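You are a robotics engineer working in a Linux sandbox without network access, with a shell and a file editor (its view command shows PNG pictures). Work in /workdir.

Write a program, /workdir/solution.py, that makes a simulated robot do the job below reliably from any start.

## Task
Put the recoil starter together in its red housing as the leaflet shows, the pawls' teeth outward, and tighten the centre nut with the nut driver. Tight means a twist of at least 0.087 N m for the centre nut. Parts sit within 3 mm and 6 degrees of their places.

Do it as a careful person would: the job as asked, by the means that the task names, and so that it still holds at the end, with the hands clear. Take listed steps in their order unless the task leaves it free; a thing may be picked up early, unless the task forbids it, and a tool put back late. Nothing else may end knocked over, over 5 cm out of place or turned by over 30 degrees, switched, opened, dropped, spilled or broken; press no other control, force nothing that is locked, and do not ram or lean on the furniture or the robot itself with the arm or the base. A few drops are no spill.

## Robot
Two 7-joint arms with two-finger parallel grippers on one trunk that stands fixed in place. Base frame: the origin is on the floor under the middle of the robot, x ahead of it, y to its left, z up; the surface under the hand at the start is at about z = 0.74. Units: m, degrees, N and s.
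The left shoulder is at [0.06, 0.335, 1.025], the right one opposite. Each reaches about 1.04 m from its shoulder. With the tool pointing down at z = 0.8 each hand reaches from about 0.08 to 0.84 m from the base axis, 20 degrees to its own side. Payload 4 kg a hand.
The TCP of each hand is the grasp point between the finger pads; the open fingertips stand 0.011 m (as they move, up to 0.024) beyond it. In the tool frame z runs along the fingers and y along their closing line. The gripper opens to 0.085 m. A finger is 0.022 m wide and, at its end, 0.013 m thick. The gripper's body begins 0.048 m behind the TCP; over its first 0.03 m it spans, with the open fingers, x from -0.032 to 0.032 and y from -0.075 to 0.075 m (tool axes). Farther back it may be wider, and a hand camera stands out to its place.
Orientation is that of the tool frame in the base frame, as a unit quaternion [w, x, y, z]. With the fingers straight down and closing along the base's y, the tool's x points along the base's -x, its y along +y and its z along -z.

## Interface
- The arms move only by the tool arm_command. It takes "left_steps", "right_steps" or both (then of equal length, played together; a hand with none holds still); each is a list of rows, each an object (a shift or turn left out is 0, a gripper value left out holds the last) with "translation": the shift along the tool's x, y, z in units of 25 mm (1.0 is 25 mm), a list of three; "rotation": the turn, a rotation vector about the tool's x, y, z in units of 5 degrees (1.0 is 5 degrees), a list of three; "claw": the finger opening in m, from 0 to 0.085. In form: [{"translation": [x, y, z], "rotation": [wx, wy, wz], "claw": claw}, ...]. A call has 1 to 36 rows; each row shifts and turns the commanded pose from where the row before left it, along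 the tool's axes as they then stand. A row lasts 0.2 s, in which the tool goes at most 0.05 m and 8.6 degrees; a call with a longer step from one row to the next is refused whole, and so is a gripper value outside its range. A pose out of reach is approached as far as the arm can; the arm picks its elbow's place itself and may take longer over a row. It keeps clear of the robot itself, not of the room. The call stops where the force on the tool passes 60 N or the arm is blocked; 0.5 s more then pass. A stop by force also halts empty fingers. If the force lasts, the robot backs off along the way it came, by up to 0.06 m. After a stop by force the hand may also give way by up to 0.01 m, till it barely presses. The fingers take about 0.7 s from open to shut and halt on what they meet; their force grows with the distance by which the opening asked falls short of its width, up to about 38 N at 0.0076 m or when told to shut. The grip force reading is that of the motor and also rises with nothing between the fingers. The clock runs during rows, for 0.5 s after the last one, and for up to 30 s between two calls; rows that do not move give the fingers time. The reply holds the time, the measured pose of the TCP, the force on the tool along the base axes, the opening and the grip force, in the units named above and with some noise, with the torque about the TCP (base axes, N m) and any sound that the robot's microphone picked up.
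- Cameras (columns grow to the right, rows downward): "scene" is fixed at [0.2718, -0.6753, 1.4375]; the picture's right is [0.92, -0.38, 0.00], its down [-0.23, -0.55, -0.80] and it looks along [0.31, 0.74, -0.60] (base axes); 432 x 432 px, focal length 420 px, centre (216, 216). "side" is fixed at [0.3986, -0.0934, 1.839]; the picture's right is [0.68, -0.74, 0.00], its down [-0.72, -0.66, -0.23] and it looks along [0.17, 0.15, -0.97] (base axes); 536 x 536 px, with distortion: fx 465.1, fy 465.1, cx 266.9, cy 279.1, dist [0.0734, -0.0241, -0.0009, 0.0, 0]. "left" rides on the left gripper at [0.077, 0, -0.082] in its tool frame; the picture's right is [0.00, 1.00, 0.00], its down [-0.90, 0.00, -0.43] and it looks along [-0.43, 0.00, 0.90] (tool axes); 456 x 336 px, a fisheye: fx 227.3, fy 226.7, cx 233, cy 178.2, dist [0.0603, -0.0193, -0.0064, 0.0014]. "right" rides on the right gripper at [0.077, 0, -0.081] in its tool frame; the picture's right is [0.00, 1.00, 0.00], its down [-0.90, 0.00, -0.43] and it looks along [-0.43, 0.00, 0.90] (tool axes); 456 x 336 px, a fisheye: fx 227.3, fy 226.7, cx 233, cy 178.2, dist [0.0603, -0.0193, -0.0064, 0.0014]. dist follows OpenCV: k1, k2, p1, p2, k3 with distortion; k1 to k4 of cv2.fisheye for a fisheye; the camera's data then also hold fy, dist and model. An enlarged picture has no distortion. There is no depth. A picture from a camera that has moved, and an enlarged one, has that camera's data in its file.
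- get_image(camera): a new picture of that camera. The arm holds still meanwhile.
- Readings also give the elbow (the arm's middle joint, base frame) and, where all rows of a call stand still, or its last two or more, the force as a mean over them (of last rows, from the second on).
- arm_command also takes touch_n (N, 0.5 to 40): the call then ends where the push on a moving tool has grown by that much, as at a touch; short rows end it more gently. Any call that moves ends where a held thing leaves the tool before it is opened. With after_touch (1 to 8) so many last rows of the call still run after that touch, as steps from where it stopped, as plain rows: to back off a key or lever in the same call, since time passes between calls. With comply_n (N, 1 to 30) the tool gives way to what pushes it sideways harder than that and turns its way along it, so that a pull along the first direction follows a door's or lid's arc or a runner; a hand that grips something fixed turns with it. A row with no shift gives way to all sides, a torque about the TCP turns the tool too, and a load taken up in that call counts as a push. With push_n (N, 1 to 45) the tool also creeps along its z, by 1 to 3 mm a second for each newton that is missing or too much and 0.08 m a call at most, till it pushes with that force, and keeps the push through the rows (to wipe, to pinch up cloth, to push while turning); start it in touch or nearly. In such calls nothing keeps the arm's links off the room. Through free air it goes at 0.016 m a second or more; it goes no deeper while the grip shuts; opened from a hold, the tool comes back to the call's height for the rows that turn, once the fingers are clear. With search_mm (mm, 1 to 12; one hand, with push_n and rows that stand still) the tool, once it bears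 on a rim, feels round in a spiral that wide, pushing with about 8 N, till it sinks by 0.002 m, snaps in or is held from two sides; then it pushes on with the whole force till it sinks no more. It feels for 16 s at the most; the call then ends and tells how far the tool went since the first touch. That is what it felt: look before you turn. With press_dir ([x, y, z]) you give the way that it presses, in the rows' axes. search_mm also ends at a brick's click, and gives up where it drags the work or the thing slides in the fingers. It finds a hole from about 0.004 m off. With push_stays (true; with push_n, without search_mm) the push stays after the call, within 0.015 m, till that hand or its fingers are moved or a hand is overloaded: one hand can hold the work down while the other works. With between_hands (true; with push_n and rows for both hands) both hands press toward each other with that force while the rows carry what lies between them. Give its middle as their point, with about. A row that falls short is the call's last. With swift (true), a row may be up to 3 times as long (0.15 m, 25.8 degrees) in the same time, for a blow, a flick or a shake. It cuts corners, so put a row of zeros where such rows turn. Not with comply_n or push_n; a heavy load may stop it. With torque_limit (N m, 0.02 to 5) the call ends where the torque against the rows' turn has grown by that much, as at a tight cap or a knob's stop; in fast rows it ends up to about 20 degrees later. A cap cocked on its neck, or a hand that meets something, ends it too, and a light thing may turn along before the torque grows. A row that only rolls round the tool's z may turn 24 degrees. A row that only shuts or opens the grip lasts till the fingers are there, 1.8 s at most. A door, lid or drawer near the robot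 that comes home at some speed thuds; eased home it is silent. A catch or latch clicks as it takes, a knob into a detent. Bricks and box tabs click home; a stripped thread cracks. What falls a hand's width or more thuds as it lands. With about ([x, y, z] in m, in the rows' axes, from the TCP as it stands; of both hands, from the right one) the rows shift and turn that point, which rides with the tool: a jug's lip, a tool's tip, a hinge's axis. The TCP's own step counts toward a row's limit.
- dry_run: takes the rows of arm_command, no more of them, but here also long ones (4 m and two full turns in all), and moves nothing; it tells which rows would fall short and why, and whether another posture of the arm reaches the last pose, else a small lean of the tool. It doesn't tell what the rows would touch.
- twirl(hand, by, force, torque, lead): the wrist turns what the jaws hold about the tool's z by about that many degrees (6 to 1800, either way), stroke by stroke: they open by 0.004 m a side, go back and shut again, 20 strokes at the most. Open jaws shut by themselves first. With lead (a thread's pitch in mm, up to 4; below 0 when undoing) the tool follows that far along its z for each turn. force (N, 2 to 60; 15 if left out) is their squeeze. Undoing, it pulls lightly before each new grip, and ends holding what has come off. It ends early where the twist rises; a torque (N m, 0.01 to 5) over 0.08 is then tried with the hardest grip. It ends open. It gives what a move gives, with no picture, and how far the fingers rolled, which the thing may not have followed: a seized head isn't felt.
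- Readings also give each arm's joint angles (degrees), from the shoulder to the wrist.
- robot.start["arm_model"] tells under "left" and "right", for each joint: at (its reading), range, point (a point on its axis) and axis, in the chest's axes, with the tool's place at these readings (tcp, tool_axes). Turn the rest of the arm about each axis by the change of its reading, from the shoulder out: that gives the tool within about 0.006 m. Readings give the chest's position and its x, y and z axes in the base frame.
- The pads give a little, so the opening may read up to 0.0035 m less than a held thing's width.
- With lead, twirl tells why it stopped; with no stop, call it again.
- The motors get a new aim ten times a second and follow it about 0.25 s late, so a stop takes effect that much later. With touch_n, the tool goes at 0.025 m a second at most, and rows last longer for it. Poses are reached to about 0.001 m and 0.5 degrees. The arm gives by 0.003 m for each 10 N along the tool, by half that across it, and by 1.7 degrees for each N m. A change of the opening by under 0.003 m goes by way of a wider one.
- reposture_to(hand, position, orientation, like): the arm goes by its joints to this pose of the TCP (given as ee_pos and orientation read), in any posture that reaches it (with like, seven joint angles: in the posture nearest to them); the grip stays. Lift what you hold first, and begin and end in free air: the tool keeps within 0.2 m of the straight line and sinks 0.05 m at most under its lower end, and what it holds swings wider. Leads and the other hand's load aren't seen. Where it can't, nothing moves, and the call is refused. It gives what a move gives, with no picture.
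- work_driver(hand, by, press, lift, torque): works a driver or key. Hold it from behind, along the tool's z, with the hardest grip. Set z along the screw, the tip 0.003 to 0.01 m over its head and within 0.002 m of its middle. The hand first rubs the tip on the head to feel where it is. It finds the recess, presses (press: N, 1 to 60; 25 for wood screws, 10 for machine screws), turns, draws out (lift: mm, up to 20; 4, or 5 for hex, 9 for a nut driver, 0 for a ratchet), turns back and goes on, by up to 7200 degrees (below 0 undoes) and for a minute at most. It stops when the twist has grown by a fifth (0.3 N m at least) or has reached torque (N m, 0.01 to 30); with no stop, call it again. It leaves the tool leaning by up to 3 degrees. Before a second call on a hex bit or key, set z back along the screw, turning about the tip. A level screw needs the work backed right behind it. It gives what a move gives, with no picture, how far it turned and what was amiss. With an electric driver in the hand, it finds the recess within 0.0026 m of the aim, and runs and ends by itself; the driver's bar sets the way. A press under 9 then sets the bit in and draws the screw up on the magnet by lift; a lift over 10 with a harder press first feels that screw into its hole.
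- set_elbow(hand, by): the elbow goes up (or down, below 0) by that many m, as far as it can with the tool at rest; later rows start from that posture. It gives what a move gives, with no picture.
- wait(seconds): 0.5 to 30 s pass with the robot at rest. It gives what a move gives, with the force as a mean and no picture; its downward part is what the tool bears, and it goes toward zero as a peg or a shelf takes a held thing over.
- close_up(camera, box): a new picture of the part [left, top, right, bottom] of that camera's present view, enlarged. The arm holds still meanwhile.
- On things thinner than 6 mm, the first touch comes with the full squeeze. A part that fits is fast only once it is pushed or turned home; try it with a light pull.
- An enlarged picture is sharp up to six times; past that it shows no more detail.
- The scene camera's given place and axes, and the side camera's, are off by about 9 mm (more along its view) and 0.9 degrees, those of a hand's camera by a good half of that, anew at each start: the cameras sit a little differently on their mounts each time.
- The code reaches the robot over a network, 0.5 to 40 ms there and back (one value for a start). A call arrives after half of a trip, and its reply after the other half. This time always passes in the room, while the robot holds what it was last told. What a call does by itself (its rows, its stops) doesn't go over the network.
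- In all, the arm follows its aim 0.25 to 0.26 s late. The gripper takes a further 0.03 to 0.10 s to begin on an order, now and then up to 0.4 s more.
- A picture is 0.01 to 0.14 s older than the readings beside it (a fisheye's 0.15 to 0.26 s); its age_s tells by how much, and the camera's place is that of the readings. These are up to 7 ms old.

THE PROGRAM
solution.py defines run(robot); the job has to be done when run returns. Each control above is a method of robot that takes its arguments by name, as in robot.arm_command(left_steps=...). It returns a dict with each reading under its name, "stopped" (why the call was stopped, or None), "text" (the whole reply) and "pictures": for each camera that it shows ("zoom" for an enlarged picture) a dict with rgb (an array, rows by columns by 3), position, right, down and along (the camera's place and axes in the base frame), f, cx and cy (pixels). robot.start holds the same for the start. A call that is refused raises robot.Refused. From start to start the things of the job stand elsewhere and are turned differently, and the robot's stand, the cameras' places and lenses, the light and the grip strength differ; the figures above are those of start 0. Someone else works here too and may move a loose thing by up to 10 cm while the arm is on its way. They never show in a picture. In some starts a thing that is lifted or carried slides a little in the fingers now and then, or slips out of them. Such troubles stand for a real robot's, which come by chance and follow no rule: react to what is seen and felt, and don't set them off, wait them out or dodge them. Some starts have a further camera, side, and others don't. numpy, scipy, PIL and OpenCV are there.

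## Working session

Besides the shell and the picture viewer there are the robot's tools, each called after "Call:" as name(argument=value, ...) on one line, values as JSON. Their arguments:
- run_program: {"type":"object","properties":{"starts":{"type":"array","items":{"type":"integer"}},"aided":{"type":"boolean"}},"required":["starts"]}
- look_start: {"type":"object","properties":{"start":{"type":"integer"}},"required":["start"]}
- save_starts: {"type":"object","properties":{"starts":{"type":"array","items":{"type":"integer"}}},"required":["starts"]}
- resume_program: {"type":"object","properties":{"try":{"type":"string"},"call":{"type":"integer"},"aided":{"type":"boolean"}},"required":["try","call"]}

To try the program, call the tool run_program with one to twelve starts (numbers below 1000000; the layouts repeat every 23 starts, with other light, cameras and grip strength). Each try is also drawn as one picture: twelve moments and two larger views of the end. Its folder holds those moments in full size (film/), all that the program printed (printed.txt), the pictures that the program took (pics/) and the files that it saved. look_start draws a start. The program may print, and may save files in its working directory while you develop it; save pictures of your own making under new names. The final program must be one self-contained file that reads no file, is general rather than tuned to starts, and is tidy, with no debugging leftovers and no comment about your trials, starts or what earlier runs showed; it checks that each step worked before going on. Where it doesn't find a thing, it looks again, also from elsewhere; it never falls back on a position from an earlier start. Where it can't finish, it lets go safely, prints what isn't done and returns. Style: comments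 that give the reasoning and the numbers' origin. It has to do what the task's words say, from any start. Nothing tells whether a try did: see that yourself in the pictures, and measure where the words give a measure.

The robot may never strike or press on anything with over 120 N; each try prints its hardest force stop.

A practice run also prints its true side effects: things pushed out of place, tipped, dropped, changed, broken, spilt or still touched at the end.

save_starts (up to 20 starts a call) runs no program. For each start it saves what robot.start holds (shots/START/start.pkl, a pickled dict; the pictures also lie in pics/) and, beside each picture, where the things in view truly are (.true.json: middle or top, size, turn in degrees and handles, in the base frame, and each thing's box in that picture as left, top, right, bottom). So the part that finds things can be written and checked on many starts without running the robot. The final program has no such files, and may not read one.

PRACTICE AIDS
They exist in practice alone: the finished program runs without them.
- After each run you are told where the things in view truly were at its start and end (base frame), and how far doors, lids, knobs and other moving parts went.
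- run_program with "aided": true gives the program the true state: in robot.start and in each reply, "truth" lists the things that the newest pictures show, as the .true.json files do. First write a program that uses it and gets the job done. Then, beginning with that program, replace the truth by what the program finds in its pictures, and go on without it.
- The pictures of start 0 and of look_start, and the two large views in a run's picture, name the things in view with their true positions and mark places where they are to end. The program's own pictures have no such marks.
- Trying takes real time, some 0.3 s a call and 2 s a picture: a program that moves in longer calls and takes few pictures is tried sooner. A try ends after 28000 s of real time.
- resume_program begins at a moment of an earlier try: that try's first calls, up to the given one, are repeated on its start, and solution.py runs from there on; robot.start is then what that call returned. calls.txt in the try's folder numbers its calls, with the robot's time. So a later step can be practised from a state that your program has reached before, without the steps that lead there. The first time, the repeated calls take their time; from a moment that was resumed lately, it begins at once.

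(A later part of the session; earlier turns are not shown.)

```bash
cd /workdir; cat src/a_head.py src/b_shapes.py
```

```text
"""Assembles the recoil starter as its leaflet shows and tightens the centre nut.

1. Both hand cameras are calibrated on the housing's vent slots, which also places the housing.
2. The table is surveyed, and whatever lies in the housing is taken out.
3. In the leaflet's order each part is measured, stood upright if need be, picked up, measured again in
   the fingers, fitted by touch and then looked at in its seat.
4. The nut is run down finger-tight. One hand then takes the nut driver by its neck and tightens the nut
   stroke by stroke, while the other hand's camera watches the socket. The driver goes back where it lay.

Lengths are in metres and angles in degrees; poses are 4 x 4 matrices in the base frame. The sizes of the
parts and of the gripper were measured in calibrated close-ups.
"""
import functools
import itertools
import math

import cv2
import numpy as np
from scipy.optimize import least_squares
from scipy.spatial import cKDTree
from scipy.spatial.transform import Rotation

MM = 0.001
X, Y, Z = np.eye(3)
DOWN = np.diag([-1.0, 1.0, -1.0])     # fingers down, closing along y, camera on the robot's side


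class Trouble(Exception):
    """A step has failed in a way that a fresh look and another try may mend."""


class GiveUp(Exception):
    """The job cannot be finished."""


# ---------------------------------------------------------------------------------------------- geometry

def unit(v):
    return v / (np.linalg.norm(v, axis=-1, keepdims=True) + 1e-12)


def turn(axis, degrees):
    return Rotation.from_rotvec(unit(np.asarray(axis, float)) * math.radians(degrees)).as_matrix()


def swing(a, b):
    """The shortest rotation that takes direction a to direction b."""
    axis = np.cross(a, b)
    if np.linalg.norm(axis) < 1e-9:
        axis = np.cross(a, X if abs(a[0]) < 0.9 else Y)
    return turn(axis, angle(a, b))


def angle(a, b):
    return math.degrees(math.atan2(np.linalg.norm(np.cross(a, b)), np.dot(a, b)))


def heading(v):
    return math.degrees(math.atan2(v[1], v[0]))


def wrap(degrees, period=360.0):
    return (degrees + period / 2) % period - period / 2


def rotvec(R):
    return Rotation.from_matrix(R).as_rotvec(degrees=True)


def frame(R=np.eye(3), p=(0, 0, 0)):
    T = np.eye(4)
    T[:3, :3], T[:3, 3] = R, p
    return T


def level(p, yaw=0.0):
    return frame(turn(Z, yaw), p)


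def inv(T):
    return frame(T[:3, :3].T, -T[:3, :3].T @ T[:3, 3])


def apply(T, points):
    return np.asarray(points) @ T[:3, :3].T + T[:3, 3]


def shifted(T, by):
    return frame(T[:3, :3], T[:3, 3] + by)


def turned(T, R, about):
    return frame(R @ T[:3, :3], about + R @ (T[:3, 3] - about))


def blend(A, B, s):
    R = Rotation.from_rotvec(s * rotvec(B[:3, :3] @ A[:3, :3].T), degrees=True).as_matrix()
    return frame(R @ A[:3, :3], A[:3, 3] + s * (B[:3, 3] - A[:3, 3]))


def flat_distance(a, b):
    return math.hypot(a[0] - b[0], a[1] - b[1])


# ------------------------------------------------------------------------------------------------ shapes
# Shapes are given in millimetres, with the origin under their middle and z up as assembled.

class Lathe:
    """A body of revolution about z, from (z, radius) pairs and the radius of its bore."""

    def __init__(self, profile, bore=0.0):
        self.z, self.r = np.array(profile, float).T * MM
        self.bore = bore * MM

    def distance(self, P):
        rho, z = np.hypot(P[..., 0], P[..., 1]), P[..., 2]
        d = np.maximum(rho - np.interp(z, self.z, self.r), np.maximum(self.z[0] - z, z - self.z[-1]))
        return np.maximum(d, self.bore - rho) if self.bore else d

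    def outline(self, eye, spacing):
        """Points and directions of the two lines along which a ray from the eye grazes the side."""
        n = max(2, round((self.z[-1] - self.z[0]) / spacing))
        z = self.z[0] + (np.arange(n) + 0.5) / n * (self.z[-1] - self.z[0])
        r = np.interp(z, self.z, self.r)
        slope = (np.interp(z + 0.1 * MM, self.z, self.r) - r) / (0.1 * MM)
        cosine = (r + slope * (eye[2] - z)) / (math.hypot(eye[0], eye[1]) + 1e-9)
        z, r, slope, cosine = (np.tile(v[np.abs(cosine) < 0.95], 2) for v in (z, r, slope, cosine))
        a = math.atan2(eye[1], eye[0]) + np.arccos(cosine) * np.repeat([1, -1], len(z) // 2)
        return (np.c_[r * np.cos(a), r * np.sin(a), z],
                unit(np.c_[slope * np.cos(a), slope * np.sin(a), np.ones(len(z))]))

    def skin(self):
        heights = np.linspace(self.z[0], self.z[-1], 2 + int((self.z[-1] - self.z[0]) / (4 * MM)))
        rings = [(np.interp(z, self.z, self.r), z) for z in heights]
        if self.bore:
            rings.append((self.bore, self.z[-1]))
        return np.vstack([sample(ring(r / MM, z / MM), 3 * MM)[0] for r, z in rings])


class Prism:
    """An upright prism on a convex polygon whose corners run anticlockwise."""

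    def __init__(self, polygon, bottom, top):
        self.polygon, self.bottom, self.top = np.array(polygon, float), bottom, top
        side = np.roll(self.polygon, -1, 0) - self.polygon
        self.normals = unit(np.c_[side[:, 1], -side[:, 0]])
        self.offsets = (self.normals * self.polygon).sum(1) * MM

    def distance(self, P):
        side = (P[..., :2] @ self.normals.T - self.offsets).max(-1)
        return np.maximum(side, np.maximum(self.bottom * MM - P[..., 2], P[..., 2] - self.top * MM))

    def edges(self):
        return ([loop(self.polygon, self.bottom), loop(self.polygon, self.top)]
                + [[(x, y, self.bottom), (x, y, self.top)] for x, y in self.polygon])

    def corners(self):
        return np.vstack([loop(self.polygon, self.bottom)[1:], loop(self.polygon, self.top)[1:]]) * MM

    def skin(self):
        return np.vstack([self.corners()] + [sample(edge, 3 * MM)[0] for edge in self.edges()])


def rectangle(length, width, x=0.0, y=0.0, yaw=0.0):
    corners = np.array([(-1, -1), (1, -1), (1, 1), (-1, 1)]) * (length / 2, width / 2) + (x, y)
    return corners @ turn(Z, yaw)[:2, :2].T


def regular(radius, sides):
    a = np.arange(sides) * 2 * math.pi / sides
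    return radius * np.c_[np.cos(a), np.sin(a)]


def loop(polygon, z):
    return np.array([(x, y, z) for x, y in [*polygon, polygon[0]]], float)


def ring(radius, z):
    return loop(regular(radius, 72), z)


def sample(line, spacing):
    """Evenly spaced points on a polyline, and its direction at each."""
    line = np.array(line, float) * MM
    step = np.diff(line, axis=0)
    ends = np.r_[0, np.cumsum(np.linalg.norm(step, axis=1))]
    n = max(round(ends[-1] / spacing), 12 if len(line) > 12 else 1)
    s = (np.arange(n) + 0.5) / n * ends[-1]
    i = np.searchsorted(ends, s) - 1
    return line[i] + unit(step[i]) * (s - ends[i])[:, None], unit(step[i])


class Rest:
    """A way in which a part can lie.

    down is the part's own direction that then points down, and period the yaw after which it looks the same
    (0 if it is round). A part that lies wrongly is next turned onto another side; it may be let go short of
    that by some degrees, as it topples the rest of the way."""

    def __init__(self, down, period=0, onto=None, short=0):
        self.down, self.period, self.onto, self.short = unit(np.array(down, float)), period, onto, short

    def rotations(self, step):
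        return [turn(Z, yaw) @ swing(self.down, -Z) for yaw in np.arange(0, max(self.period, 1), step)]


class Pinch:
    """A direction in which the fingers can close on a part, and the part's width that way.

    patch lies midway between the two faces that the pads meet, and ledge is the height of any wider portion
    under the pads. A rough pinch will do to move a part, but not to fit it."""

    def __init__(self, axis, width, xs, ys, zs, ledge=0, rough=False):
        self.axis, self.width, self.ledge, self.rough = axis, width * MM, ledge * MM, rough
        self.patch = np.array(list(itertools.product(xs, ys, zs)), float) * MM


def diameters(width, bottom, top, angles=range(0, 180, 10), **options):
    return [Pinch(turn(Z, a) @ X, width, [0], [0], np.linspace(bottom, top, 8), **options) for a in angles]


class Shape:
    """A rigid body: solids for hiding and collisions, and the edges that show in a picture."""

    def __init__(self, name, solids, edges, spacing, rests=(Rest(-Z),), pinches=()):
        self.name, self.solids, self.spacing, self.rests, self.pinches = name, solids, spacing * MM, rests, pinches
        self.points, self.directions = map(np.vstack, zip(*(sample(e, self.spacing) for e in edges)))
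        self.skin = np.vstack([solid.skin() for solid in solids])
        self.middle = (self.skin.min(0) + self.skin.max(0)) / 2
        self.radius = np.linalg.norm(self.skin - self.middle, axis=1).max()
        self.height = self.skin[:, 2].max()

    def distance(self, P):
        """Roughly the distance of points from the body, negative inside it."""
        return np.min([solid.distance(P) for solid in self.solids], axis=0)

    def hides(self, P, eye, steps):
        """Whether the body stands between points and the eye, all in its own frame."""
        path = P[:, None] + unit(eye - P)[:, None] * steps[:, None]
        return (self.distance(path) < -0.1 * MM).any(1)

    def seen(self, T, eye, blockers=()):
        """The edge points and their directions that an eye sees with the body at T."""
        own_eye = apply(inv(T), eye)
        parts = [(self.points, self.directions)]
        parts += [s.outline(own_eye, self.spacing) for s in self.solids if isinstance(s, Lathe)]
        P, D = map(np.vstack, zip(*parts))
        keep = ~self.hides(P, own_eye, np.geomspace(0.4 * MM, 2 * self.radius, 14))
        P, D = apply(T, P[keep]), D[keep] @ T[:3, :3].T
        for shape, pose in blockers:
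            keep = ~shape.hides(apply(inv(pose), P), apply(inv(pose), eye), np.arange(2, 90, 2) * MM)
            P, D = P[keep], D[keep]
        return P, D

    def attitudes(self, step, leaning=False):
        """The rotations in which the body may lie flat, or those in which it may lean on something."""
        flat = [R for rest in self.rests for R in rest.rotations(step)]
        if not leaning:
            return flat
        tilts = [(14, 45), (28, 30), (42, 30), (56, 30)] if len(flat) < 50 else [(25, 60)]
        return [turn(turn(Z, a) @ X, tilt) @ R for tilt, apart in tilts for a in range(0, 360, apart) for R in flat]

    def centre(self, T):
        return apply(T, self.middle)

    def lowest(self, T):
        return apply(T, self.skin)[:, 2].min()

    def resting(self, R, point, floor):
        """The pose with rotation R that has its middle over a point and stands on a floor."""
        T = frame(R, np.asarray(point) - R @ self.middle)
        return shifted(T, Z * (floor - self.lowest(T)))


def tube(name, radius, bore, height, spacing, coils=(), **options):
    circles = [(radius, 0), (radius, height), (bore, 0), (bore, height)] + [(radius, z) for z in coils]
    return Shape(name, [Lathe([(0, radius), (height, radius)], bore)], [ring(*c) for c in circles], spacing, **options)


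# The sizes are those of the edges as they show; the edges are bevelled by about 0.3 mm.
# A disc that lies upside down topples right way up once it has been turned 25 degrees past standing on its edge.
EITHER_WAY_UP = [Rest(-Z), Rest(Z, onto=-Z, short=65)]
CASSETTE = tube('spring cassette', 29, 7.7, 12, 3, rests=EITHER_WAY_UP,
                pinches=[*diameters(58, 3.5, 12), *diameters(58, 0, 8.5, rough=True)])
COILS = Shape('coils', CASSETTE.solids, [ring(radius, 12) for radius in (14, 18, 22)], 3)      # on the cassette's top
BLUE_WASHER = tube('blue washer', 16.9, 7.7, 4.9, 2, pinches=diameters(33.8, 1.5, 4.9))
STEEL_WASHER = tube('steel washer', 10.7, 3.35, 1.9, 1.5, pinches=diameters(21.4, 0, 1.9))
SPRING = tube('friction spring', 10.1, 8, 12, 1.5, coils=[6], rests=[Rest(-Z), Rest(Y, 180, onto=-Z, short=25)],
              pinches=[*diameters(20.2, 2, 10), Pinch(Z, 12, [-8, 0, 8], [-4, 0, 4], [6], rough=True)])
PLATE = Shape('guide plate', [Lathe([(0, 33.7), (2.3, 33.7)], 3.5), Lathe([(2.3, 13.7), (12, 13.7)], 3.5)],
              [ring(33.7, 0), ring(33.7, 2.3), ring(13.7, 2.3), ring(13.7, 12), ring(3.5, 12), ring(3.5, 0)], 3,
              rests=EITHER_WAY_UP, pinches=[*diameters(27.4, 5.5, 12, ledge=2.3), *diameters(67.4, 0, 2.3, rough=True)])

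NUT_BODY = Prism(regular(5.6, 6), 0, 4.7)       # M6: 10 mm across the flats, corners on x
NUT = Shape('centre nut', [NUT_BODY], NUT_BODY.edges() + [ring(3.45, 0), ring(3.45, 4.7)], 0.9,
            rests=[Rest(-Z, 60), Rest(Y, 180, onto=-Z, short=30)],
            pinches=[*diameters(9.8, 0, 4.7, (30, 90, 150)), *diameters(11.2, 0, 4.7, rough=True),
                     Pinch(Z, 4.7, [-3, 3], [-3, 0, 3], [2.35], rough=True)])

POCKET_X, POCKET_DEPTH = 27, 5.5                # the pockets lie on the reel's x axis
REEL_BLOCK = Prism(rectangle(79.8, 47.6), 16, 29.8)
REEL = Shape('rope reel', [Lathe([(0, 69.8), (16, 69.8)], 7.7), REEL_BLOCK],
             [ring(69.8, 0), ring(69.8, 16), ring(7.7, 29.8), *REEL_BLOCK.edges(),
              *(loop(rectangle(11.6, 25.5, x), 29.8) for x in (POCKET_X, -POCKET_X))], 3, rests=[Rest(-Z, 180)],
             pinches=[Pinch(Y, 47.6, [-8, 0, 8], [0], [20, 24, 28], ledge=16)])

# The pawl is a bar along y, rounded at -y. Its tooth points along x and is flush with the bar's top.
# It stays upright only if it is set down squarely, but topples safely onto its broad back.
PAWL_BAR = Prism([(4.8, 11.9), (-4.8, 11.9), (-4.8, -9.4), (-4.1, -11.2), (-2.3, -11.9), (2.3, -11.9), (4.1, -11.2),
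                  (4.8, -9.4)], 0, 14.9)
PAWL_TOOTH = Prism([(4, 11.9), (4, -2.7), (4.8, -2.7), (14.7, 11.9)], 6.8, 14.9)
PAWL = Shape('pawl', [PAWL_BAR, PAWL_TOOTH],
             [loop(PAWL_BAR.polygon, 0), loop([*PAWL_BAR.polygon[1:], *PAWL_TOOTH.polygon[2:]], 14.9),
              [(4.8, 11.9, 0), (4.8, 11.9, 6.8), (14.7, 11.9, 6.8), (4.8, -2.7, 6.8)],
              [(14.7, 11.9, 6.8), (14.7, 11.9, 14.9)], [(-4.8, 11.9, 0), (-4.8, 11.9, 14.9)]], 1.5,
             rests=[Rest(-Z, 360), Rest(-X, 360, onto=-Z, short=6), Rest(Z, 360, onto=-X, short=25),
                    Rest(Y, 360, onto=-X, short=30), Rest(-Y, 360, onto=-X, short=30),
                    Rest((0.91, -0.41, 0), 360, onto=Y, short=28), Rest((0.57, 0, -0.82), 360, onto=-Z, short=0)],
             pinches=[Pinch(Y, 23.8, [-2, 0, 2], [0], range(1, 15)),
                      Pinch(Z, 14.9, [-4, 0, 4], range(-10, 11, 2), [7.45], rough=True),
                      Pinch(X, 9.6, [0], [-9, -7.5, -6], range(2, 15, 2), rough=True),
                      *(Pinch(turn(Z, -a) @ X, 19.5 * math.cos(math.radians(a)), [-4.8, 14.7], [11.9], range(8, 15),
                              rough=True) for a in (4, 14, 22))])        # from the corner to the tooth's tip

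# The driver's origin is the mouth of its socket; z runs to the end of the handle, which is 34 mm wide and
# 30 mm high as it lies. It rests on the socket and the handle, so its axis rises by 2.5 degrees.
SOCKET_PROFILE = [(0, 7.3), (22.5, 7.3), (28.5, 3.1)]
SOCKET = Shape('socket', [Lathe(SOCKET_PROFILE)], [ring(r, z) for z, r in SOCKET_PROFILE], 0.9)
DRIVER = Shape('nut driver', [Lathe([*SOCKET_PROFILE, (125.5, 3.1)]),
                              Lathe([(125.5, 8), (127.5, 11.5), (132.5, 13.2), (146.5, 12.3), (160.5, 15), (175.5, 16.5),
                                     (215.5, 16.8), (222.5, 16), (227.5, 13), (230.5, 7)])],
               [ring(7.3, 0), ring(8, 125.5), ring(9, 230)], 2.5, rests=[Rest((1, 0, -0.04), 360)])

# Heights on the housing count from the table top, and one ear points along -x.
FLOOR, POST_TOP, STUD_TOP = 16, 72, 96
SLOT_RADIUS, SLOT_HEIGHT = 56 * MM, 16 * MM   # 18 dark slots, the first at 10 degrees
BOARD = Prism(rectangle(199, 229), 0, 12)
EARS = [Prism(rectangle(17, 18, 90, 0, a), 12, 42) for a in (60, 180, 300)]
HOUSING = Shape('housing', [BOARD, *EARS, Lathe([(12, 82), (FLOOR, 82)]), Lathe([(FLOOR, 82), (42, 82)], 79.5),
                            Lathe([(FLOOR, 7), (70, 7), (POST_TOP, 5.4)]), Lathe([(POST_TOP, 3), (STUD_TOP, 3)])],
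                [*(edge for solid in (BOARD, *EARS) for edge in solid.edges()),
                 *(loop(rectangle(27.5, 5, 56, 0, a), FLOOR) for a in range(10, 360, 20)),
                 *(ring(*circle) for circle in ((82, 12), (82, 42), (79.5, 42), (79.5, FLOOR), (7, FLOOR), (7, 70)))], 4)
SCREWS = np.vstack([loop(rectangle(177, 206), 12)[1:], loop(regular(93, 6)[1::2], 42)[1:]]) * MM

# The holder is a board with two ribs along y, on which the washers lie, and a peg.
HOLDER_BOARD = Prism(rectangle(200, 180), 0, 16)
HOLDER_RIBS = [Prism(rectangle(8, 36, -60, 50), 16, 24), Prism(rectangle(8, 36, 0, 50), 16, 24),
               Prism(regular(6, 8) + (60, 50), 16, 24)]
HOLDER = Shape('holder', [HOLDER_BOARD, *HOLDER_RIBS],
               HOLDER_BOARD.edges() + [loop(rib.polygon, z) for rib in HOLDER_RIBS for z in (16, 24)], 4,
               rests=[Rest(-Z, 360)])

# The leaflet is an A3 sheet that rises along x from its lower edge, which is the y axis.
LEAFLET_SLOPE = 60
LEAFLET_SHEET = Prism(rectangle(297, 420, 148.5), -150, 0)
LEAFLET = Shape('leaflet', [LEAFLET_SHEET], [[(60, -210, 0), (0, -210, 0), (0, 210, 0), (60, 210, 0)]], 5)


def tip_length(opening):
    """How far the fingertips stand beyond the TCP; they swing on an arc as they open."""
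    return float(np.interp(opening, [0, 0.022, 0.034, 0.045, 0.058, 0.07, 0.085],
                           [0.0241, 0.024, 0.023, 0.0217, 0.0191, 0.0161, 0.0108]))


def gripper_boxes(width, play=0.0):
    """The gripper as boxes in the tool frame (rows of x0, x1, y0, y1, z0, z1), the eight of the fingers first.

    They take in the room that each finger needs to open by play."""
    y, out, tip = width / 2 / MM, (width / 2 + play) / MM, tip_length(width) / MM
    finger = [(-11, 11, y, out + 7.5, tip - 5, tip), (-11, 11, y, out + 13.5, tip - 42, tip - 5),
              (-19, 19, y, out + 33, tip - 62, tip - 42), (-20, 20, y, 76, -95, tip - 58)]
    mirrored = [(x0, x1, -y1, -y0, z0, z1) for x0, x1, y0, y1, z0, z1 in finger]
    body = [(-32, 32, -45, 45, -100, -46.5), (-46, 46, -46, 46, -330, -100), (-63, -38, -18, 18, -122, -83),
            (40, 100, -17, 17, -125, -81), (40, 82, -52, 52, -172, -140)]
    return np.array(finger + mirrored + body) * MM


class Fingers:
    """The two fingers at some opening, as something that hides edges from the hand's camera."""

    def __init__(self, opening):
        self.boxes = gripper_boxes(opening)[[0, 1, 2, 4, 5, 6]] + np.tile([-0.7 * MM, 0.7 * MM], 3)

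    def distance(self, P):
        return box_distance(P, self.boxes)

    hides = Shape.hides


def box_corners(boxes):
    return boxes[:, list(itertools.product((0, 1), (2, 3), (4, 5)))].reshape(-1, 3)


def box_distance(P, boxes):
    beyond = np.maximum(boxes[:, 0::2] - P[..., None, :], P[..., None, :] - boxes[:, 1::2])
    return (np.linalg.norm(np.maximum(beyond, 0), axis=-1) + np.minimum(beyond.max(-1), 0)).min(-1)
```

```bash
cd /workdir; cat src/c_view.py src/d_hand.py
```

```text
# ------------------------------------------------------------------------------------------------ vision

class View:
    """A picture with its lens and the camera's pose (x right, y down, z along the view)."""

    def __init__(self, picture, pose):
        self.rgb = np.asarray(picture['rgb'])[..., :3]
        self.focal = np.array([picture['f'], picture.get('fy', picture['f'])], float)
        self.principal = np.array([picture['cx'], picture['cy']], float)
        self.fisheye = picture['dist'] if picture.get('model') == 'fisheye' else None
        self.pose, self.eye = pose, pose[:3, 3]
        self.fields = {}

    def _bend(self, theta):
        return theta * (1 + sum(k * theta ** (2 * i + 2) for i, k in enumerate(self.fisheye)))

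    def project(self, P):
        v = (np.asarray(P) - self.eye) @ self.pose[:3, :3]
        if self.fisheye is None:
            return self.principal + self.focal * v[..., :2] / np.maximum(v[..., 2:], 1e-3)
        rho = np.linalg.norm(v[..., :2], axis=-1, keepdims=True) + 1e-12
        return self.principal + self.focal * v[..., :2] / rho * self._bend(np.arctan2(rho, v[..., 2:]))

    def ray(self, uv):
        v = (np.asarray(uv, float) - self.principal) / self.focal
        if self.fisheye is not None:
            rho = np.linalg.norm(v, axis=-1, keepdims=True) + 1e-12
            theta = np.linspace(0, 1.4, 200)
            v = v / rho * np.tan(np.interp(rho, self._bend(theta), theta))
        return unit(np.concatenate([v, np.ones_like(v[..., :1])], -1) @ self.pose[:3, :3].T)

    def on_level(self, uv, z):
        ray = self.ray(uv)
        return self.eye + ray * (z - self.eye[2]) / np.minimum(ray[..., 2:], -0.05)

    def inside(self, uv, margin=2):
        return ((uv >= margin) & (uv < np.array(self.rgb.shape[1::-1]) - 1 - margin)).all(-1)

    def scale(self, point):
        """Pixels per metre at a point."""
        return self.focal[0] / max(np.dot(point - self.eye, self.pose[:3, 2]), 0.02)

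    def plan(self, centre, half, pixel):
        """The picture as it falls on the level square round a point, and each pixel's place there."""
        g = np.arange(-half, half, pixel)
        P = np.dstack([*np.meshgrid(centre[0] + g, centre[1] + g), np.full((len(g), len(g)), centre[2])])
        smooth = cv2.GaussianBlur(self.rgb, (0, 0), 0.4 * pixel * self.scale(centre))
        return lookup(smooth, self.project(P)), P

    def tones(self):
        return tones(self.rgb, 0.8)

    def field(self, blur):
        blur = round(max(blur, 0.8) * 4) / 4
        if blur not in self.fields:
            self.fields[blur] = edge_field(self.rgb, blur)
        return self.fields[blur]

    def edges(self, shape, T, blockers=()):
        """A shape's visible edge points, with their pixels and their normals in the picture."""
        P, D = shape.seen(T, self.eye, blockers)
        uv = self.project(P)
        along = self.project(P + 0.1 * MM * D) - uv
        return P, uv, unit(np.c_[along[:, 1], -along[:, 0]])


LYING = [2 * MM, 2 * MM, 0.02 * MM, 0.03, 0.03, 5]        # the slack of a thing that lies on a known level
FAINT_EDGE = 0.02       # the table's brush marks and the cameras' grain stay below this step per blur radius


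def lookup(image, uv):
    uv = np.asarray(uv, np.float32)
    return cv2.remap(image, uv[..., 0], uv[..., 1], cv2.INTER_LINEAR)


def tones(rgb, blur):
    """The smoothed picture on a logarithmic scale, on which an edge's step hardly depends on the light."""
    return cv2.GaussianBlur(np.log(rgb.astype(np.float32) + 25), (0, 0), blur)


def edge_field(rgb, blur):
    """Edge directions as doubled-angle vectors: about 1 long on a clear edge and 0 on a plain surface."""
    smooth = tones(rgb, 0.8 * blur)
    gx, gy = (cv2.Sobel(smooth, cv2.CV_32F, i, 1 - i, scale=blur / 8) for i in (1, 0))
    xx, xy, yy = (cv2.GaussianBlur((a * b).mean(2), (0, 0), 0.6 * blur) for a, b in ((gx, gx), (gx, gy), (gy, gy)))
    return np.dstack([xx - yy, 2 * xy]) / (xx + yy + FAINT_EDGE ** 2)[..., None]


def doubled(normals):
    return np.c_[normals[:, 0] ** 2 - normals[:, 1] ** 2, 2 * normals[:, 0] * normals[:, 1]]


def agreement(shape, T, views, blockers=(), tolerance=0.3 * MM):
    """How well the pictures' edges follow a shape's: 0 for chance, 1 for a clear edge all along."""
    scores = []
    for view in views:
        _, uv, normals = view.edges(shape, T, blockers)
        keep = view.inside(uv)
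        if keep.sum() < 8:
            scores.append(0.0)
            continue
        field = view.field(tolerance * view.scale(shape.centre(T)))
        scores.append((lookup(field, uv[None, keep])[0] * doubled(normals[keep])).sum(1).mean())
    return float(np.mean(scores))


def novelty(shape, T, view, known, tolerance):
    """Like agreement, but it does not count edges that run along known ones (their pixels and normals)."""
    _, uv, normals = view.edges(shape, T)
    scale = view.scale(shape.centre(T))
    scores = (lookup(view.field(tolerance * scale), uv[None])[0] * doubled(normals)).sum(1)
    near = (np.abs(known[0] - uv.mean(0)) < 1.5 * shape.radius * scale).all(1)
    apart, across = (uv[:, None] - known[0][near]) / scale, known[1][near]
    explained = ((np.abs((apart * across).sum(2)) < tolerance + 0.8 * MM) & (np.abs(normals @ across.T) > 0.8)
                 & (np.linalg.norm(apart, axis=2) < tolerance + 2.5 * MM)).any(1)
    return float((scores * view.inside(uv) * np.where(explained, 0.25, 1)).mean())


# What sets the small parts off from table, wood and housing: orange, bright metal, blue and black.
TINTS = {PAWL: lambda r, g, b: 2 * np.minimum(r - g, g - b), NUT: lambda r, g, b: b,
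         STEEL_WASHER: lambda r, g, b: 0.5 * b, BLUE_WASHER: lambda r, g, b: 0.5 * (b - r),
         SPRING: lambda r, g, b: -0.4 * r}


def standout(shape, T, view):
    """A bonus of up to 0.3 for a part that has more of its own tint than anything round it."""
    if shape not in TINTS:
        return 0.0
    centre = shape.centre(T)
    uv = view.project(centre)
    body = view.project(apply(T, shape.skin)) - uv
    around = regular((shape.radius + 2.5 * MM) * view.scale(centre), 24)
    inner, outer = (np.percentile(TINTS[shape](*lookup(view.tones, uv + spots[None])[0].T), 92)
                    for spots in (np.vstack([0.45 * body, 0.85 * body]), around))
    return float(np.clip(inner - outer, -0.3, 0.3))


def search(shape, poses, view, reach, tolerance, blockers=()):
    """Slides the edges of each pose over the picture, level and up to reach to every side.

    Returns a map of the agreement for each pose, and the shift that each cell of the maps stands for."""
    outlines = [view.edges(shape, T, blockers) for T in poses]
    points = np.vstack([P for P, _, _ in outlines] + [poses[0][:3, 3]])
    height = np.median(points[:, 2])
    centre = view.on_level(view.project(points.mean(0)), height)
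    pixel = tolerance / 1.5
    spots = [(view.on_level(uv, height) - centre)[:, :2] / pixel for _, uv, _ in outlines]
    size, n = int(np.abs(np.vstack(spots)).max(initial=0)) + 2, round(reach / pixel)
    image, places = view.plan(centre, (size + n + 0.25) * pixel, pixel)
    field = edge_field(image, 1.5) * view.inside(view.project(places), 2 + 3 * tolerance * view.scale(centre))[..., None]
    maps, field = [], cv2.split(field.astype(np.float32))
    for (_, uv, normals), spot in zip(outlines, spots):
        along = (view.on_level(uv + normals[:, ::-1] * (1, -1), height) - centre)[:, :2] / pixel - spot
        template = np.zeros((2 * size + 1, 2 * size + 1, 2), np.float32)
        u, v = np.round(spot + size).astype(int).T
        np.add.at(template, (v, u), -doubled(unit(along)) / max(len(uv), 20))
        maps.append(sum(cv2.matchTemplate(f, t, cv2.TM_CCORR) for f, t in zip(field, cv2.split(template))))
    return np.array(maps), places[size:-size, size:-size] - centre


def fit(shape, T, views, slack, reach=1.5 * MM, blockers=(), axes=np.eye(3)):
    """Refines a pose until the shape's edges lie on the pictures' edges.

    slack tells how far the pose may be off along (metres) and about (degrees) each of the axes."""
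    stiffness = 1 / np.r_[slack[:3], np.radians(slack[3:])] ** 2
    moved = np.zeros(6)
    images = [tones(view.rgb, max(0.8, 0.15 * MM * view.scale(shape.centre(T)))) for view in views]
    for width in np.geomspace(reach, 0.35 * MM, 7):
        centre = shape.centre(T)
        rows, misses, weights = [], [], []
        for view, image in zip(views, images):
            P, uv, normals = view.edges(shape, T, blockers)
            keep = view.inside(uv, 4)
            if keep.sum() < 4:
                continue
            P, uv, normals = P[keep], uv[keep], normals[keep]
            span = max(width * view.scale(centre), 1.5)
            offsets = np.arange(-round(4 * span) - 2, round(4 * span) + 3) / 2
            across = uv[:, None] + offsets[:, None] * normals[:, None]
            sideways = 1.5 * normals[:, None, ::-1] * (1, -1)
            profile = sum(lookup(image, across + k * sideways) for k in (-1, 0, 1)) / 3
            step = np.linalg.norm(profile[:, 4:] - profile[:, :-4], axis=2)
            offsets = offsets[2:-2]
            # Of the steps along each normal, the clear and near one is taken.
            crest = (step >= np.roll(step, 1, 1)) & (step >= np.roll(step, -1, 1))
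            merit = crest * step / (step + 0.15) * np.exp(-0.5 * (offsets / span) ** 2)
            pick = merit[:, 1:-1].argmax(1) + 1
            left, top, right = (step[np.arange(len(P)), pick + k] for k in (-1, 0, 1))
            found = offsets[pick] + np.clip(0.25 * (right - left) / np.maximum(2 * top - left - right, 1e-6), -.25, .25)
            slope = np.stack([((view.project(P + MM * a) - uv) * normals).sum(1) / MM for a in np.eye(3)], 1)
            size = np.linalg.norm(slope, axis=1)
            rows.append(np.c_[slope @ axes, np.cross(P - centre, slope) @ axes] / size[:, None])
            misses.append(found / size)
            weights.append(merit.any(1) * top / (top + 0.08))
        if not rows:
            break
        J, miss, weight = np.vstack(rows), np.concatenate(misses), np.concatenate(weights)
        change = np.zeros(6)
        for _ in range(4):      # an edge is taken to be good to 0.5 mm, as neighbouring points err together
            w = weight / (1 + ((miss - J @ change) / (0.6 * width)) ** 2) / (0.5 * MM) ** 2
            change = np.linalg.solve((J.T * w) @ J + np.diag(stiffness), (J.T * w) @ miss - stiffness * moved)
        moved += change
        T = shifted(turned(T, Rotation.from_rotvec(axes @ change[3:]).as_matrix(), centre), axes @ change[:3])
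    return T


def best_fit(shape, starts, views, enough, slack, reach=1.5 * MM, blockers=(), axes=np.eye(3)):
    """Fits from one start after another, the likeliest first, till one agrees enough. Returns (agreement, pose)."""
    best = (-1.0, None)
    for start in starts:
        pose = fit(shape, start, views, slack, reach, blockers, axes)
        score = agreement(shape, pose, views, blockers)
        if score > best[0] + 0.01:
            best = score, pose
        if score > enough:
            break
    return best


def refine(shape, T, views, reach, twist, blockers=()):
    """Refines the pose of a thing whose height is known, and which may be off by reach and by twist degrees."""
    step = math.degrees(1.5 * MM / shape.radius)
    poses = [turned(T, turn(Z, k * step), shape.centre(T)) for k in range(-int(twist / step), int(twist / step) + 1)]
    searches = [search(shape, poses, view, reach, 0.9 * MM, blockers) for view in views]
    shifts = searches[0][1]
    total = sum(maps for maps, _ in searches) - 0.05 * np.linalg.norm(shifts, axis=2) / reach
    k, i, j = np.unravel_index(total.argmax(), total.shape)
    return fit(shape, shifted(poses[k], shifts[i, j]), views, LYING, blockers=blockers)


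def locate(shape, poses, views, reach, tolerance, tilt, blockers=()):
    """Finds which of some poses a thing has, and where, in pictures from two sides. Returns (agreement, pose) pairs.

    The poses may be off by reach to every side and tilted by some degrees; their height does not matter."""
    centres = np.array([shape.centre(T) for T in poses])
    scores, spots = 0, []
    for view in views:
        maps, shifts = search(shape, poses, view, reach, tolerance, blockers)
        maps = (maps - 0.05 * np.linalg.norm(shifts, axis=2) / reach).reshape(len(poses), -1)      # of twins, the nearer
        scores = scores + maps.max(1)
        spots.append(view.project(centres + shifts.reshape(-1, 3)[maps.argmax(1)]))
    results = [(0.0, poses[0])]
    for i in np.argsort(-scores)[:5]:
        T = shifted(poses[i], triangulate(views, [uv[i] for uv in spots]) - centres[i])
        if abs(T[2, 3] - poses[i][2, 3]) < 70 * MM:
            T = fit(shape, T, views, [3 * MM] * 3 + [tilt, tilt, 10], 2.1 * tolerance, blockers)
            # A few edges would agree by chance, so most of the thing has to be in sight.
            shown, whole = (sum(len(shape.seen(T, view.eye, b)[0]) for view in views) for b in (blockers, ()))
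            results.append((agreement(shape, T, views, blockers) * min(1.0, shown / (0.7 * whole)), T))
    return results


def triangulate(views, pixels):
    A, b = np.zeros((3, 3)), np.zeros(3)
    for view, uv in zip(views, pixels):
        ray = view.ray(uv)
        across = np.eye(3) - np.outer(ray, ray)
        A, b = A + across, b + across @ view.eye
    return np.linalg.lstsq(A, b, rcond=None)[0]


def channels(rgb):
    return cv2.split(cv2.GaussianBlur(rgb.astype(np.float32), (0, 0), 0.8))


def is_red(rgb):
    r, g, b = channels(rgb)
    return (r - g > 0.28 * r + 4) & (b > g - 0.07 * r)


def is_warm(rgb):
    """Orange, also where glare has paled it to the colour of wood."""
    r, g, b = channels(rgb)
    return (r - b > 0.27 * r) & (r - g > 0.1 * r) & (g > b)


def blobs(mask):
    """The connected patches of a mask, largest first."""
    count, labels, stats, _ = cv2.connectedComponentsWithStats(mask.astype(np.uint8), connectivity=4)
    order = sorted(range(1, count), key=lambda i: -stats[i, cv2.CC_STAT_AREA])
    return [labels == i for i in order[:40] if stats[i, cv2.CC_STAT_AREA] > 8]


def pixels(mask):
    return np.argwhere(mask)[:, ::-1].astype(float)


# ------------------------------------------------------------------------------------------------- hands

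WRIST_TO_TCP = 0.31
UPPER_ARM, FOREARM = 0.421, 0.314
ARM_REACH = 0.727       # shoulder to wrist, leaving the elbow bent by some 17 degrees
# A hand's roll counts from where its camera faces the shoulder and grows as the camera swings inward.
# The last joint ends near 0 and 350, so all work keeps to this range and never crosses its ends.
ROLL_RANGE = (10, 325)
POSTURE = [0, 20, -30, 85, 10, 80, 140]      # joint angles with the elbow up and the wrist unwound
ROW_SHIFT, ROW_TURN = 0.04, 8.0
STILL_ROWS = 3          # a picture matches the readings only once the arm has stood for this long


class Link:
    """The robot and its latest readings."""

    def __init__(self, robot):
        self.robot, self.readings = robot, robot.start

    def call(self, control, **arguments):
        try:
            reply = getattr(self.robot, control)(**arguments)
        except self.robot.Refused as refusal:
            raise Trouble(f'{control} was refused: {refusal}') from None
        if 'left_ee_pos' in reply:
            self.readings = reply
        return reply


def camera_axes(picture):
    u, _, v = np.linalg.svd(np.array([picture['right'], picture['down'], picture['along']], float).T)
    return u @ v


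def rows_between(poses):
    steps = [inv(a) @ b for a, b in zip(poses, poses[1:])]
    return [{'translation': (step[:3, 3] / 0.025).tolist(), 'rotation': (rotvec(step[:3, :3]) / 5).tolist()}
            for step in steps]


class Hand:
    def __init__(self, link, side):
        start = link.readings
        self.link, self.side, self.sign = link, side, 1 if side == 'left' else -1
        self.shoulder = np.array(start['chest position']) + start['arm_model'][side]['point'][1]
        self.aim = self.pose                    # the commanded pose, from which the rows count
        self.grip = None                        # how it holds a part, while it does
        self.astray = False                     # whether the arm has run into a joint's end or the like
        self.lens = start['pictures'][side]
        axes = camera_axes(self.lens)
        self.camera_turn = self.aim[:3, :3].T @ axes
        # The camera's true pose, relative to the TCP and the reported camera axes. Calibration corrects it.
        self.mount = frame(p=axes.T @ (self.lens['position'] - self.aim[:3, 3]))

    @property
    def pose(self):
        w, x, y, z = self.link.readings[self.side + '_orientation']
        return frame(Rotation.from_quat([x, y, z, w]).as_matrix(), self.link.readings[self.side + '_ee_pos'])

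    @property
    def opening(self):
        return self.link.readings[self.side + '_grip_width']

    @property
    def force(self):
        readings = self.link.readings
        return np.array(readings.get(self.side + '_mean force', readings[self.side + '_contact_force']))

    # ---- what the arm can do

    def outward(self, point):
        return unit((point - self.shoulder) * (1, 1, 0))

    def bearing(self, T):
        return heading(T[:3, 3] - WRIST_TO_TCP * T[:3, 2] - self.shoulder)

    def roll(self, T):
        upright = swing(T[:3, 2], -Z) @ T[:3, :3]
        return (self.sign * (heading(-upright[:, 0]) - self.bearing(T)) + 15) % 360 - 15

    def orientation(self, point, roll, lean=0.0):
        """The tool's axes for working at a point, with the fingers leaning away from the shoulder."""
        out = self.outward(point)
        return turn(np.cross(out, Z), lean) @ turn(Z, heading(out) + self.sign * roll) @ DOWN

    def reaches(self, T):
        arm = T[:3, 3] - WRIST_TO_TCP * T[:3, 2] - self.shoulder
        length = np.linalg.norm(arm)
        if not 0.3 < length < ARM_REACH or not ROLL_RANGE[0] <= self.roll(T) <= ROLL_RANGE[1]:
            return False
        dip = math.acos((FOREARM ** 2 + length ** 2 - UPPER_ARM ** 2) / (2 * FOREARM * length))
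        forearm = turn(np.cross(Z, arm), 0.6 * math.degrees(dip)) @ arm      # the elbow is up and somewhat out
        return angle(forearm, T[:3, 2]) < 108       # the wrist bends by 117 degrees at most

    # ---- moving

    def path(self, start, end, shift=ROW_SHIFT, turn_by=ROW_TURN):
        """Poses from start to end that roll the way round which the last joint allows."""
        yaws = [self.bearing(T) + self.sign * self.roll(T) for T in (start, end)]
        leans = [frame(swing(-Z, T[:3, 2]), T[:3, 3]) for T in (start, end)]
        turning = abs(yaws[1] - yaws[0]) + np.linalg.norm(rotvec(leans[0][:3, :3].T @ leans[1][:3, :3]))
        n = max(1, math.ceil(np.linalg.norm(end[:3, 3] - start[:3, 3]) / shift), math.ceil(turning / turn_by))
        return [blend(*leans, s) @ frame(turn(Z, yaws[0] + s * (yaws[1] - yaws[0])) @ DOWN)
                for s in np.arange(1, n + 1) / n]

    def rows(self, waypoints, shift=ROW_SHIFT, turn_by=ROW_TURN):
        poses = [self.aim]
        for waypoint in waypoints:
            if np.abs(waypoint - poses[-1]).max() > 1e-6 or waypoint is waypoints[-1]:
                poses += self.path(poses[-1], waypoint, shift, turn_by)
        return rows_between(poses)

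    def command(self, rows, **options):
        return self.link.call('arm_command', **{self.side + '_steps': rows}, **options)

    def follow(self, poses, **options):
        """Steps from pose to pose while in touch with the work. Returns why it stopped early, or None."""
        stopped = self.command(rows_between([self.pose, *poses]), **options)['stopped']
        self.aim = self.pose
        return stopped

    def move(self, *waypoints, opening=None, still=0, shift=ROW_SHIFT, touch=None):
        """Goes through the waypoints. With touch (N) it tells whether a touch ended the move early."""
        rows = self.rows(waypoints, shift) + [{} for _ in range(still)]
        if opening is not None:
            rows[0]['claw'] = float(np.clip(opening, 0, 0.085))
        for i in range(0, len(rows), 36):
            stopped = self.command(rows[i:i + 36], **({'touch_n': touch} if touch else {}))['stopped']
            if stopped:
                self.aim = self.pose
                if touch and 'as much as was asked' in stopped:
                    return True
                raise Trouble(f'the {self.side} hand {stopped}')
        miss = inv(waypoints[-1]) @ self.pose
        if np.linalg.norm(miss[:3, 3]) > 8 * MM or np.linalg.norm(rotvec(miss[:3, :3])) > 5:
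            log('short', self.link.readings['text'][:600], self.link.readings[self.side + '_joint angles'], waypoints[-1].round(3).tolist())
            self.aim, self.astray = self.pose, True
            raise Trouble(f'the {self.side} hand fell short')
        # The readings scatter by 0.5 mm round the commanded pose; a part of the difference is real drift.
        self.aim = blend(waypoints[-1], self.pose, 0.3)
        return False

    def nudge(self, by, touch=None, shift=4 * MM):
        """A short straight move. Counted from the measured pose, it takes out the joints' backlash."""
        return self.move(shifted(self.aim, by), touch=touch, shift=shift)

    def unwind(self, T):
        """Goes to a pose in free air by the joints, and so into the usual posture."""
        x, y, z, w = Rotation.from_matrix(T[:3, :3]).as_quat().tolist()
        self.link.call('reposture_to', hand=self.side, position=T[:3, 3].tolist(), orientation=[w, x, y, z], like=POSTURE)
        self.aim, self.astray = self.pose, False

    def ease_wrist(self):
        """Rolls the last joint a third of the way back to the middle of its range."""
        roll = -self.sign * self.link.readings[self.side + '_joint angles'][6] / 3      # the arms are mirror images
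        self.follow([self.pose @ frame(turn(Z, roll * k / 4)) for k in range(1, 5)])

    def set_opening(self, opening):
        self.command([{'claw': float(np.clip(opening, 0, 0.085))}])

    # ---- looking

    def camera(self, T):
        return frame(T[:3, :3] @ self.camera_turn, T[:3, 3]) @ self.mount

    def viewpoint(self, point, distance, roll, aside=0.0, slant=18.0, lean=0):
        """A pose that shows a point slant degrees off the tool's axis, where the fingers don't cover it."""
        eye = self.camera(np.eye(4))[:3, 3]
        sight = unit(np.array([-math.tan(math.radians(slant)), math.tan(math.radians(aside)), 1]))
        for leaning, rolled in itertools.product(range(lean, 50, 3), (roll, roll + 10, roll + 20)):
            R = self.orientation(point, rolled, leaning)
            T = frame(R, point - R @ (eye + distance * sight))
            if self.reaches(T):
                return T
        return None

    def look(self, point, radius=None):
        """A picture from the hand's camera: all of it, or enlarged to some radius round a point."""
        if radius is None:
            picture = self.link.call('get_image', camera=self.side)['pictures'][self.side]
        else:
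            wide = View(self.lens, self.camera(self.pose))
            size = np.array(wide.rgb.shape[1::-1])
            half = wide.focal[0] * math.atan(radius / np.linalg.norm(point - wide.eye))
            half = float(np.clip(half, size[0] / 12, size[1] / 2))      # sharp up to six times
            middle = np.clip(wide.project(point), half, size - half)
            box = [round(v) for v in (*(middle - half), *(middle + half))]
            picture = self.link.call('close_up', camera=self.side, box=box)['pictures']['zoom']
        reported = frame(camera_axes(picture), self.pose[:3, 3])
        view = View(picture, reported @ self.mount)
        view.reported, view.target, view.radius = reported, point, radius
        return view


def slot_pixels(view, middle):
    """Where a view shows the middles of the housing's slots, their angles round the post, and its foot."""
    image, places = view.plan(middle, 0.1, 0.4 * MM)
    r, g, _ = channels(image)
    around = cv2.morphologyEx(r - g, cv2.MORPH_CLOSE, np.ones((23, 23), np.uint8))
    centres = []
    for blob in blobs((r - g < 0.5 * around) & (around > 12)):
        width, length = np.sqrt(12 * np.abs(np.linalg.eigvalsh(np.cov(places[blob][:, :2].T))))
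        if 3.5 * MM < width < 7 * MM and 25 * MM < length < 31 * MM:        # a whole slot is 5 x 28 mm
            centres.append(places[blob].mean(0))
    if len(centres) < 9:
        return None
    centres = np.array(centres)
    circle = least_squares(lambda c: np.linalg.norm(centres[:, :2] - c[:2], axis=1) - c[2],
                           [*middle[:2], SLOT_RADIUS], loss='soft_l1', f_scale=MM, x_scale=MM)
    centres = centres[np.abs(circle.fun) < 1.5 * MM]
    if len(centres) < 9 or abs(circle.x[2] - SLOT_RADIUS) > 6 * MM:
        return None
    spokes = centres[:, :2] - circle.x[:2]
    return view.project(centres), np.arctan2(spokes[:, 1], spokes[:, 0]), np.r_[circle.x[:2], middle[2]]


def calibrate(sightings):
    """Fits the hands' camera mounts and the slot circle to (hand, view, pixels, angles, foot) sightings.

    Returns the circle's middle, the heading of one slot, and the typical miss in pixels."""
    hands = list(dict.fromkeys(hand for hand, *_ in sightings))
    phase = np.angle(np.exp(18j * np.concatenate([s[3] for s in sightings])).mean()) / 18
    pitch = math.radians(20)

    def mount(hand, x):
        change = x[4 + 6 * hands.index(hand):][:6]
        return hand.mount @ frame(Rotation.from_rotvec(change[3:]).as_matrix(), change[:3])

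    def misses(x):
        result = []
        for hand, view, uv, angles, _ in sightings:
            a = np.round((angles - phase) / pitch) * pitch + x[3]
            view.pose = view.reported @ mount(hand, x)
            view.eye = view.pose[:3, 3]
            result.append(view.project(x[:3] + SLOT_RADIUS * np.c_[np.cos(a), np.sin(a), 0 * a]) - uv)
        return np.concatenate(result).ravel()

    start = np.r_[np.mean([s[4] for s in sightings], axis=0), phase, np.zeros(6 * len(hands))]
    best = least_squares(misses, start, loss='soft_l1', f_scale=0.3, x_scale=MM).x
    miss = np.median(np.abs(misses(best)))
    for hand in hands:
        hand.mount = mount(hand, best)
    return best[:3], math.degrees(best[3]), miss
```

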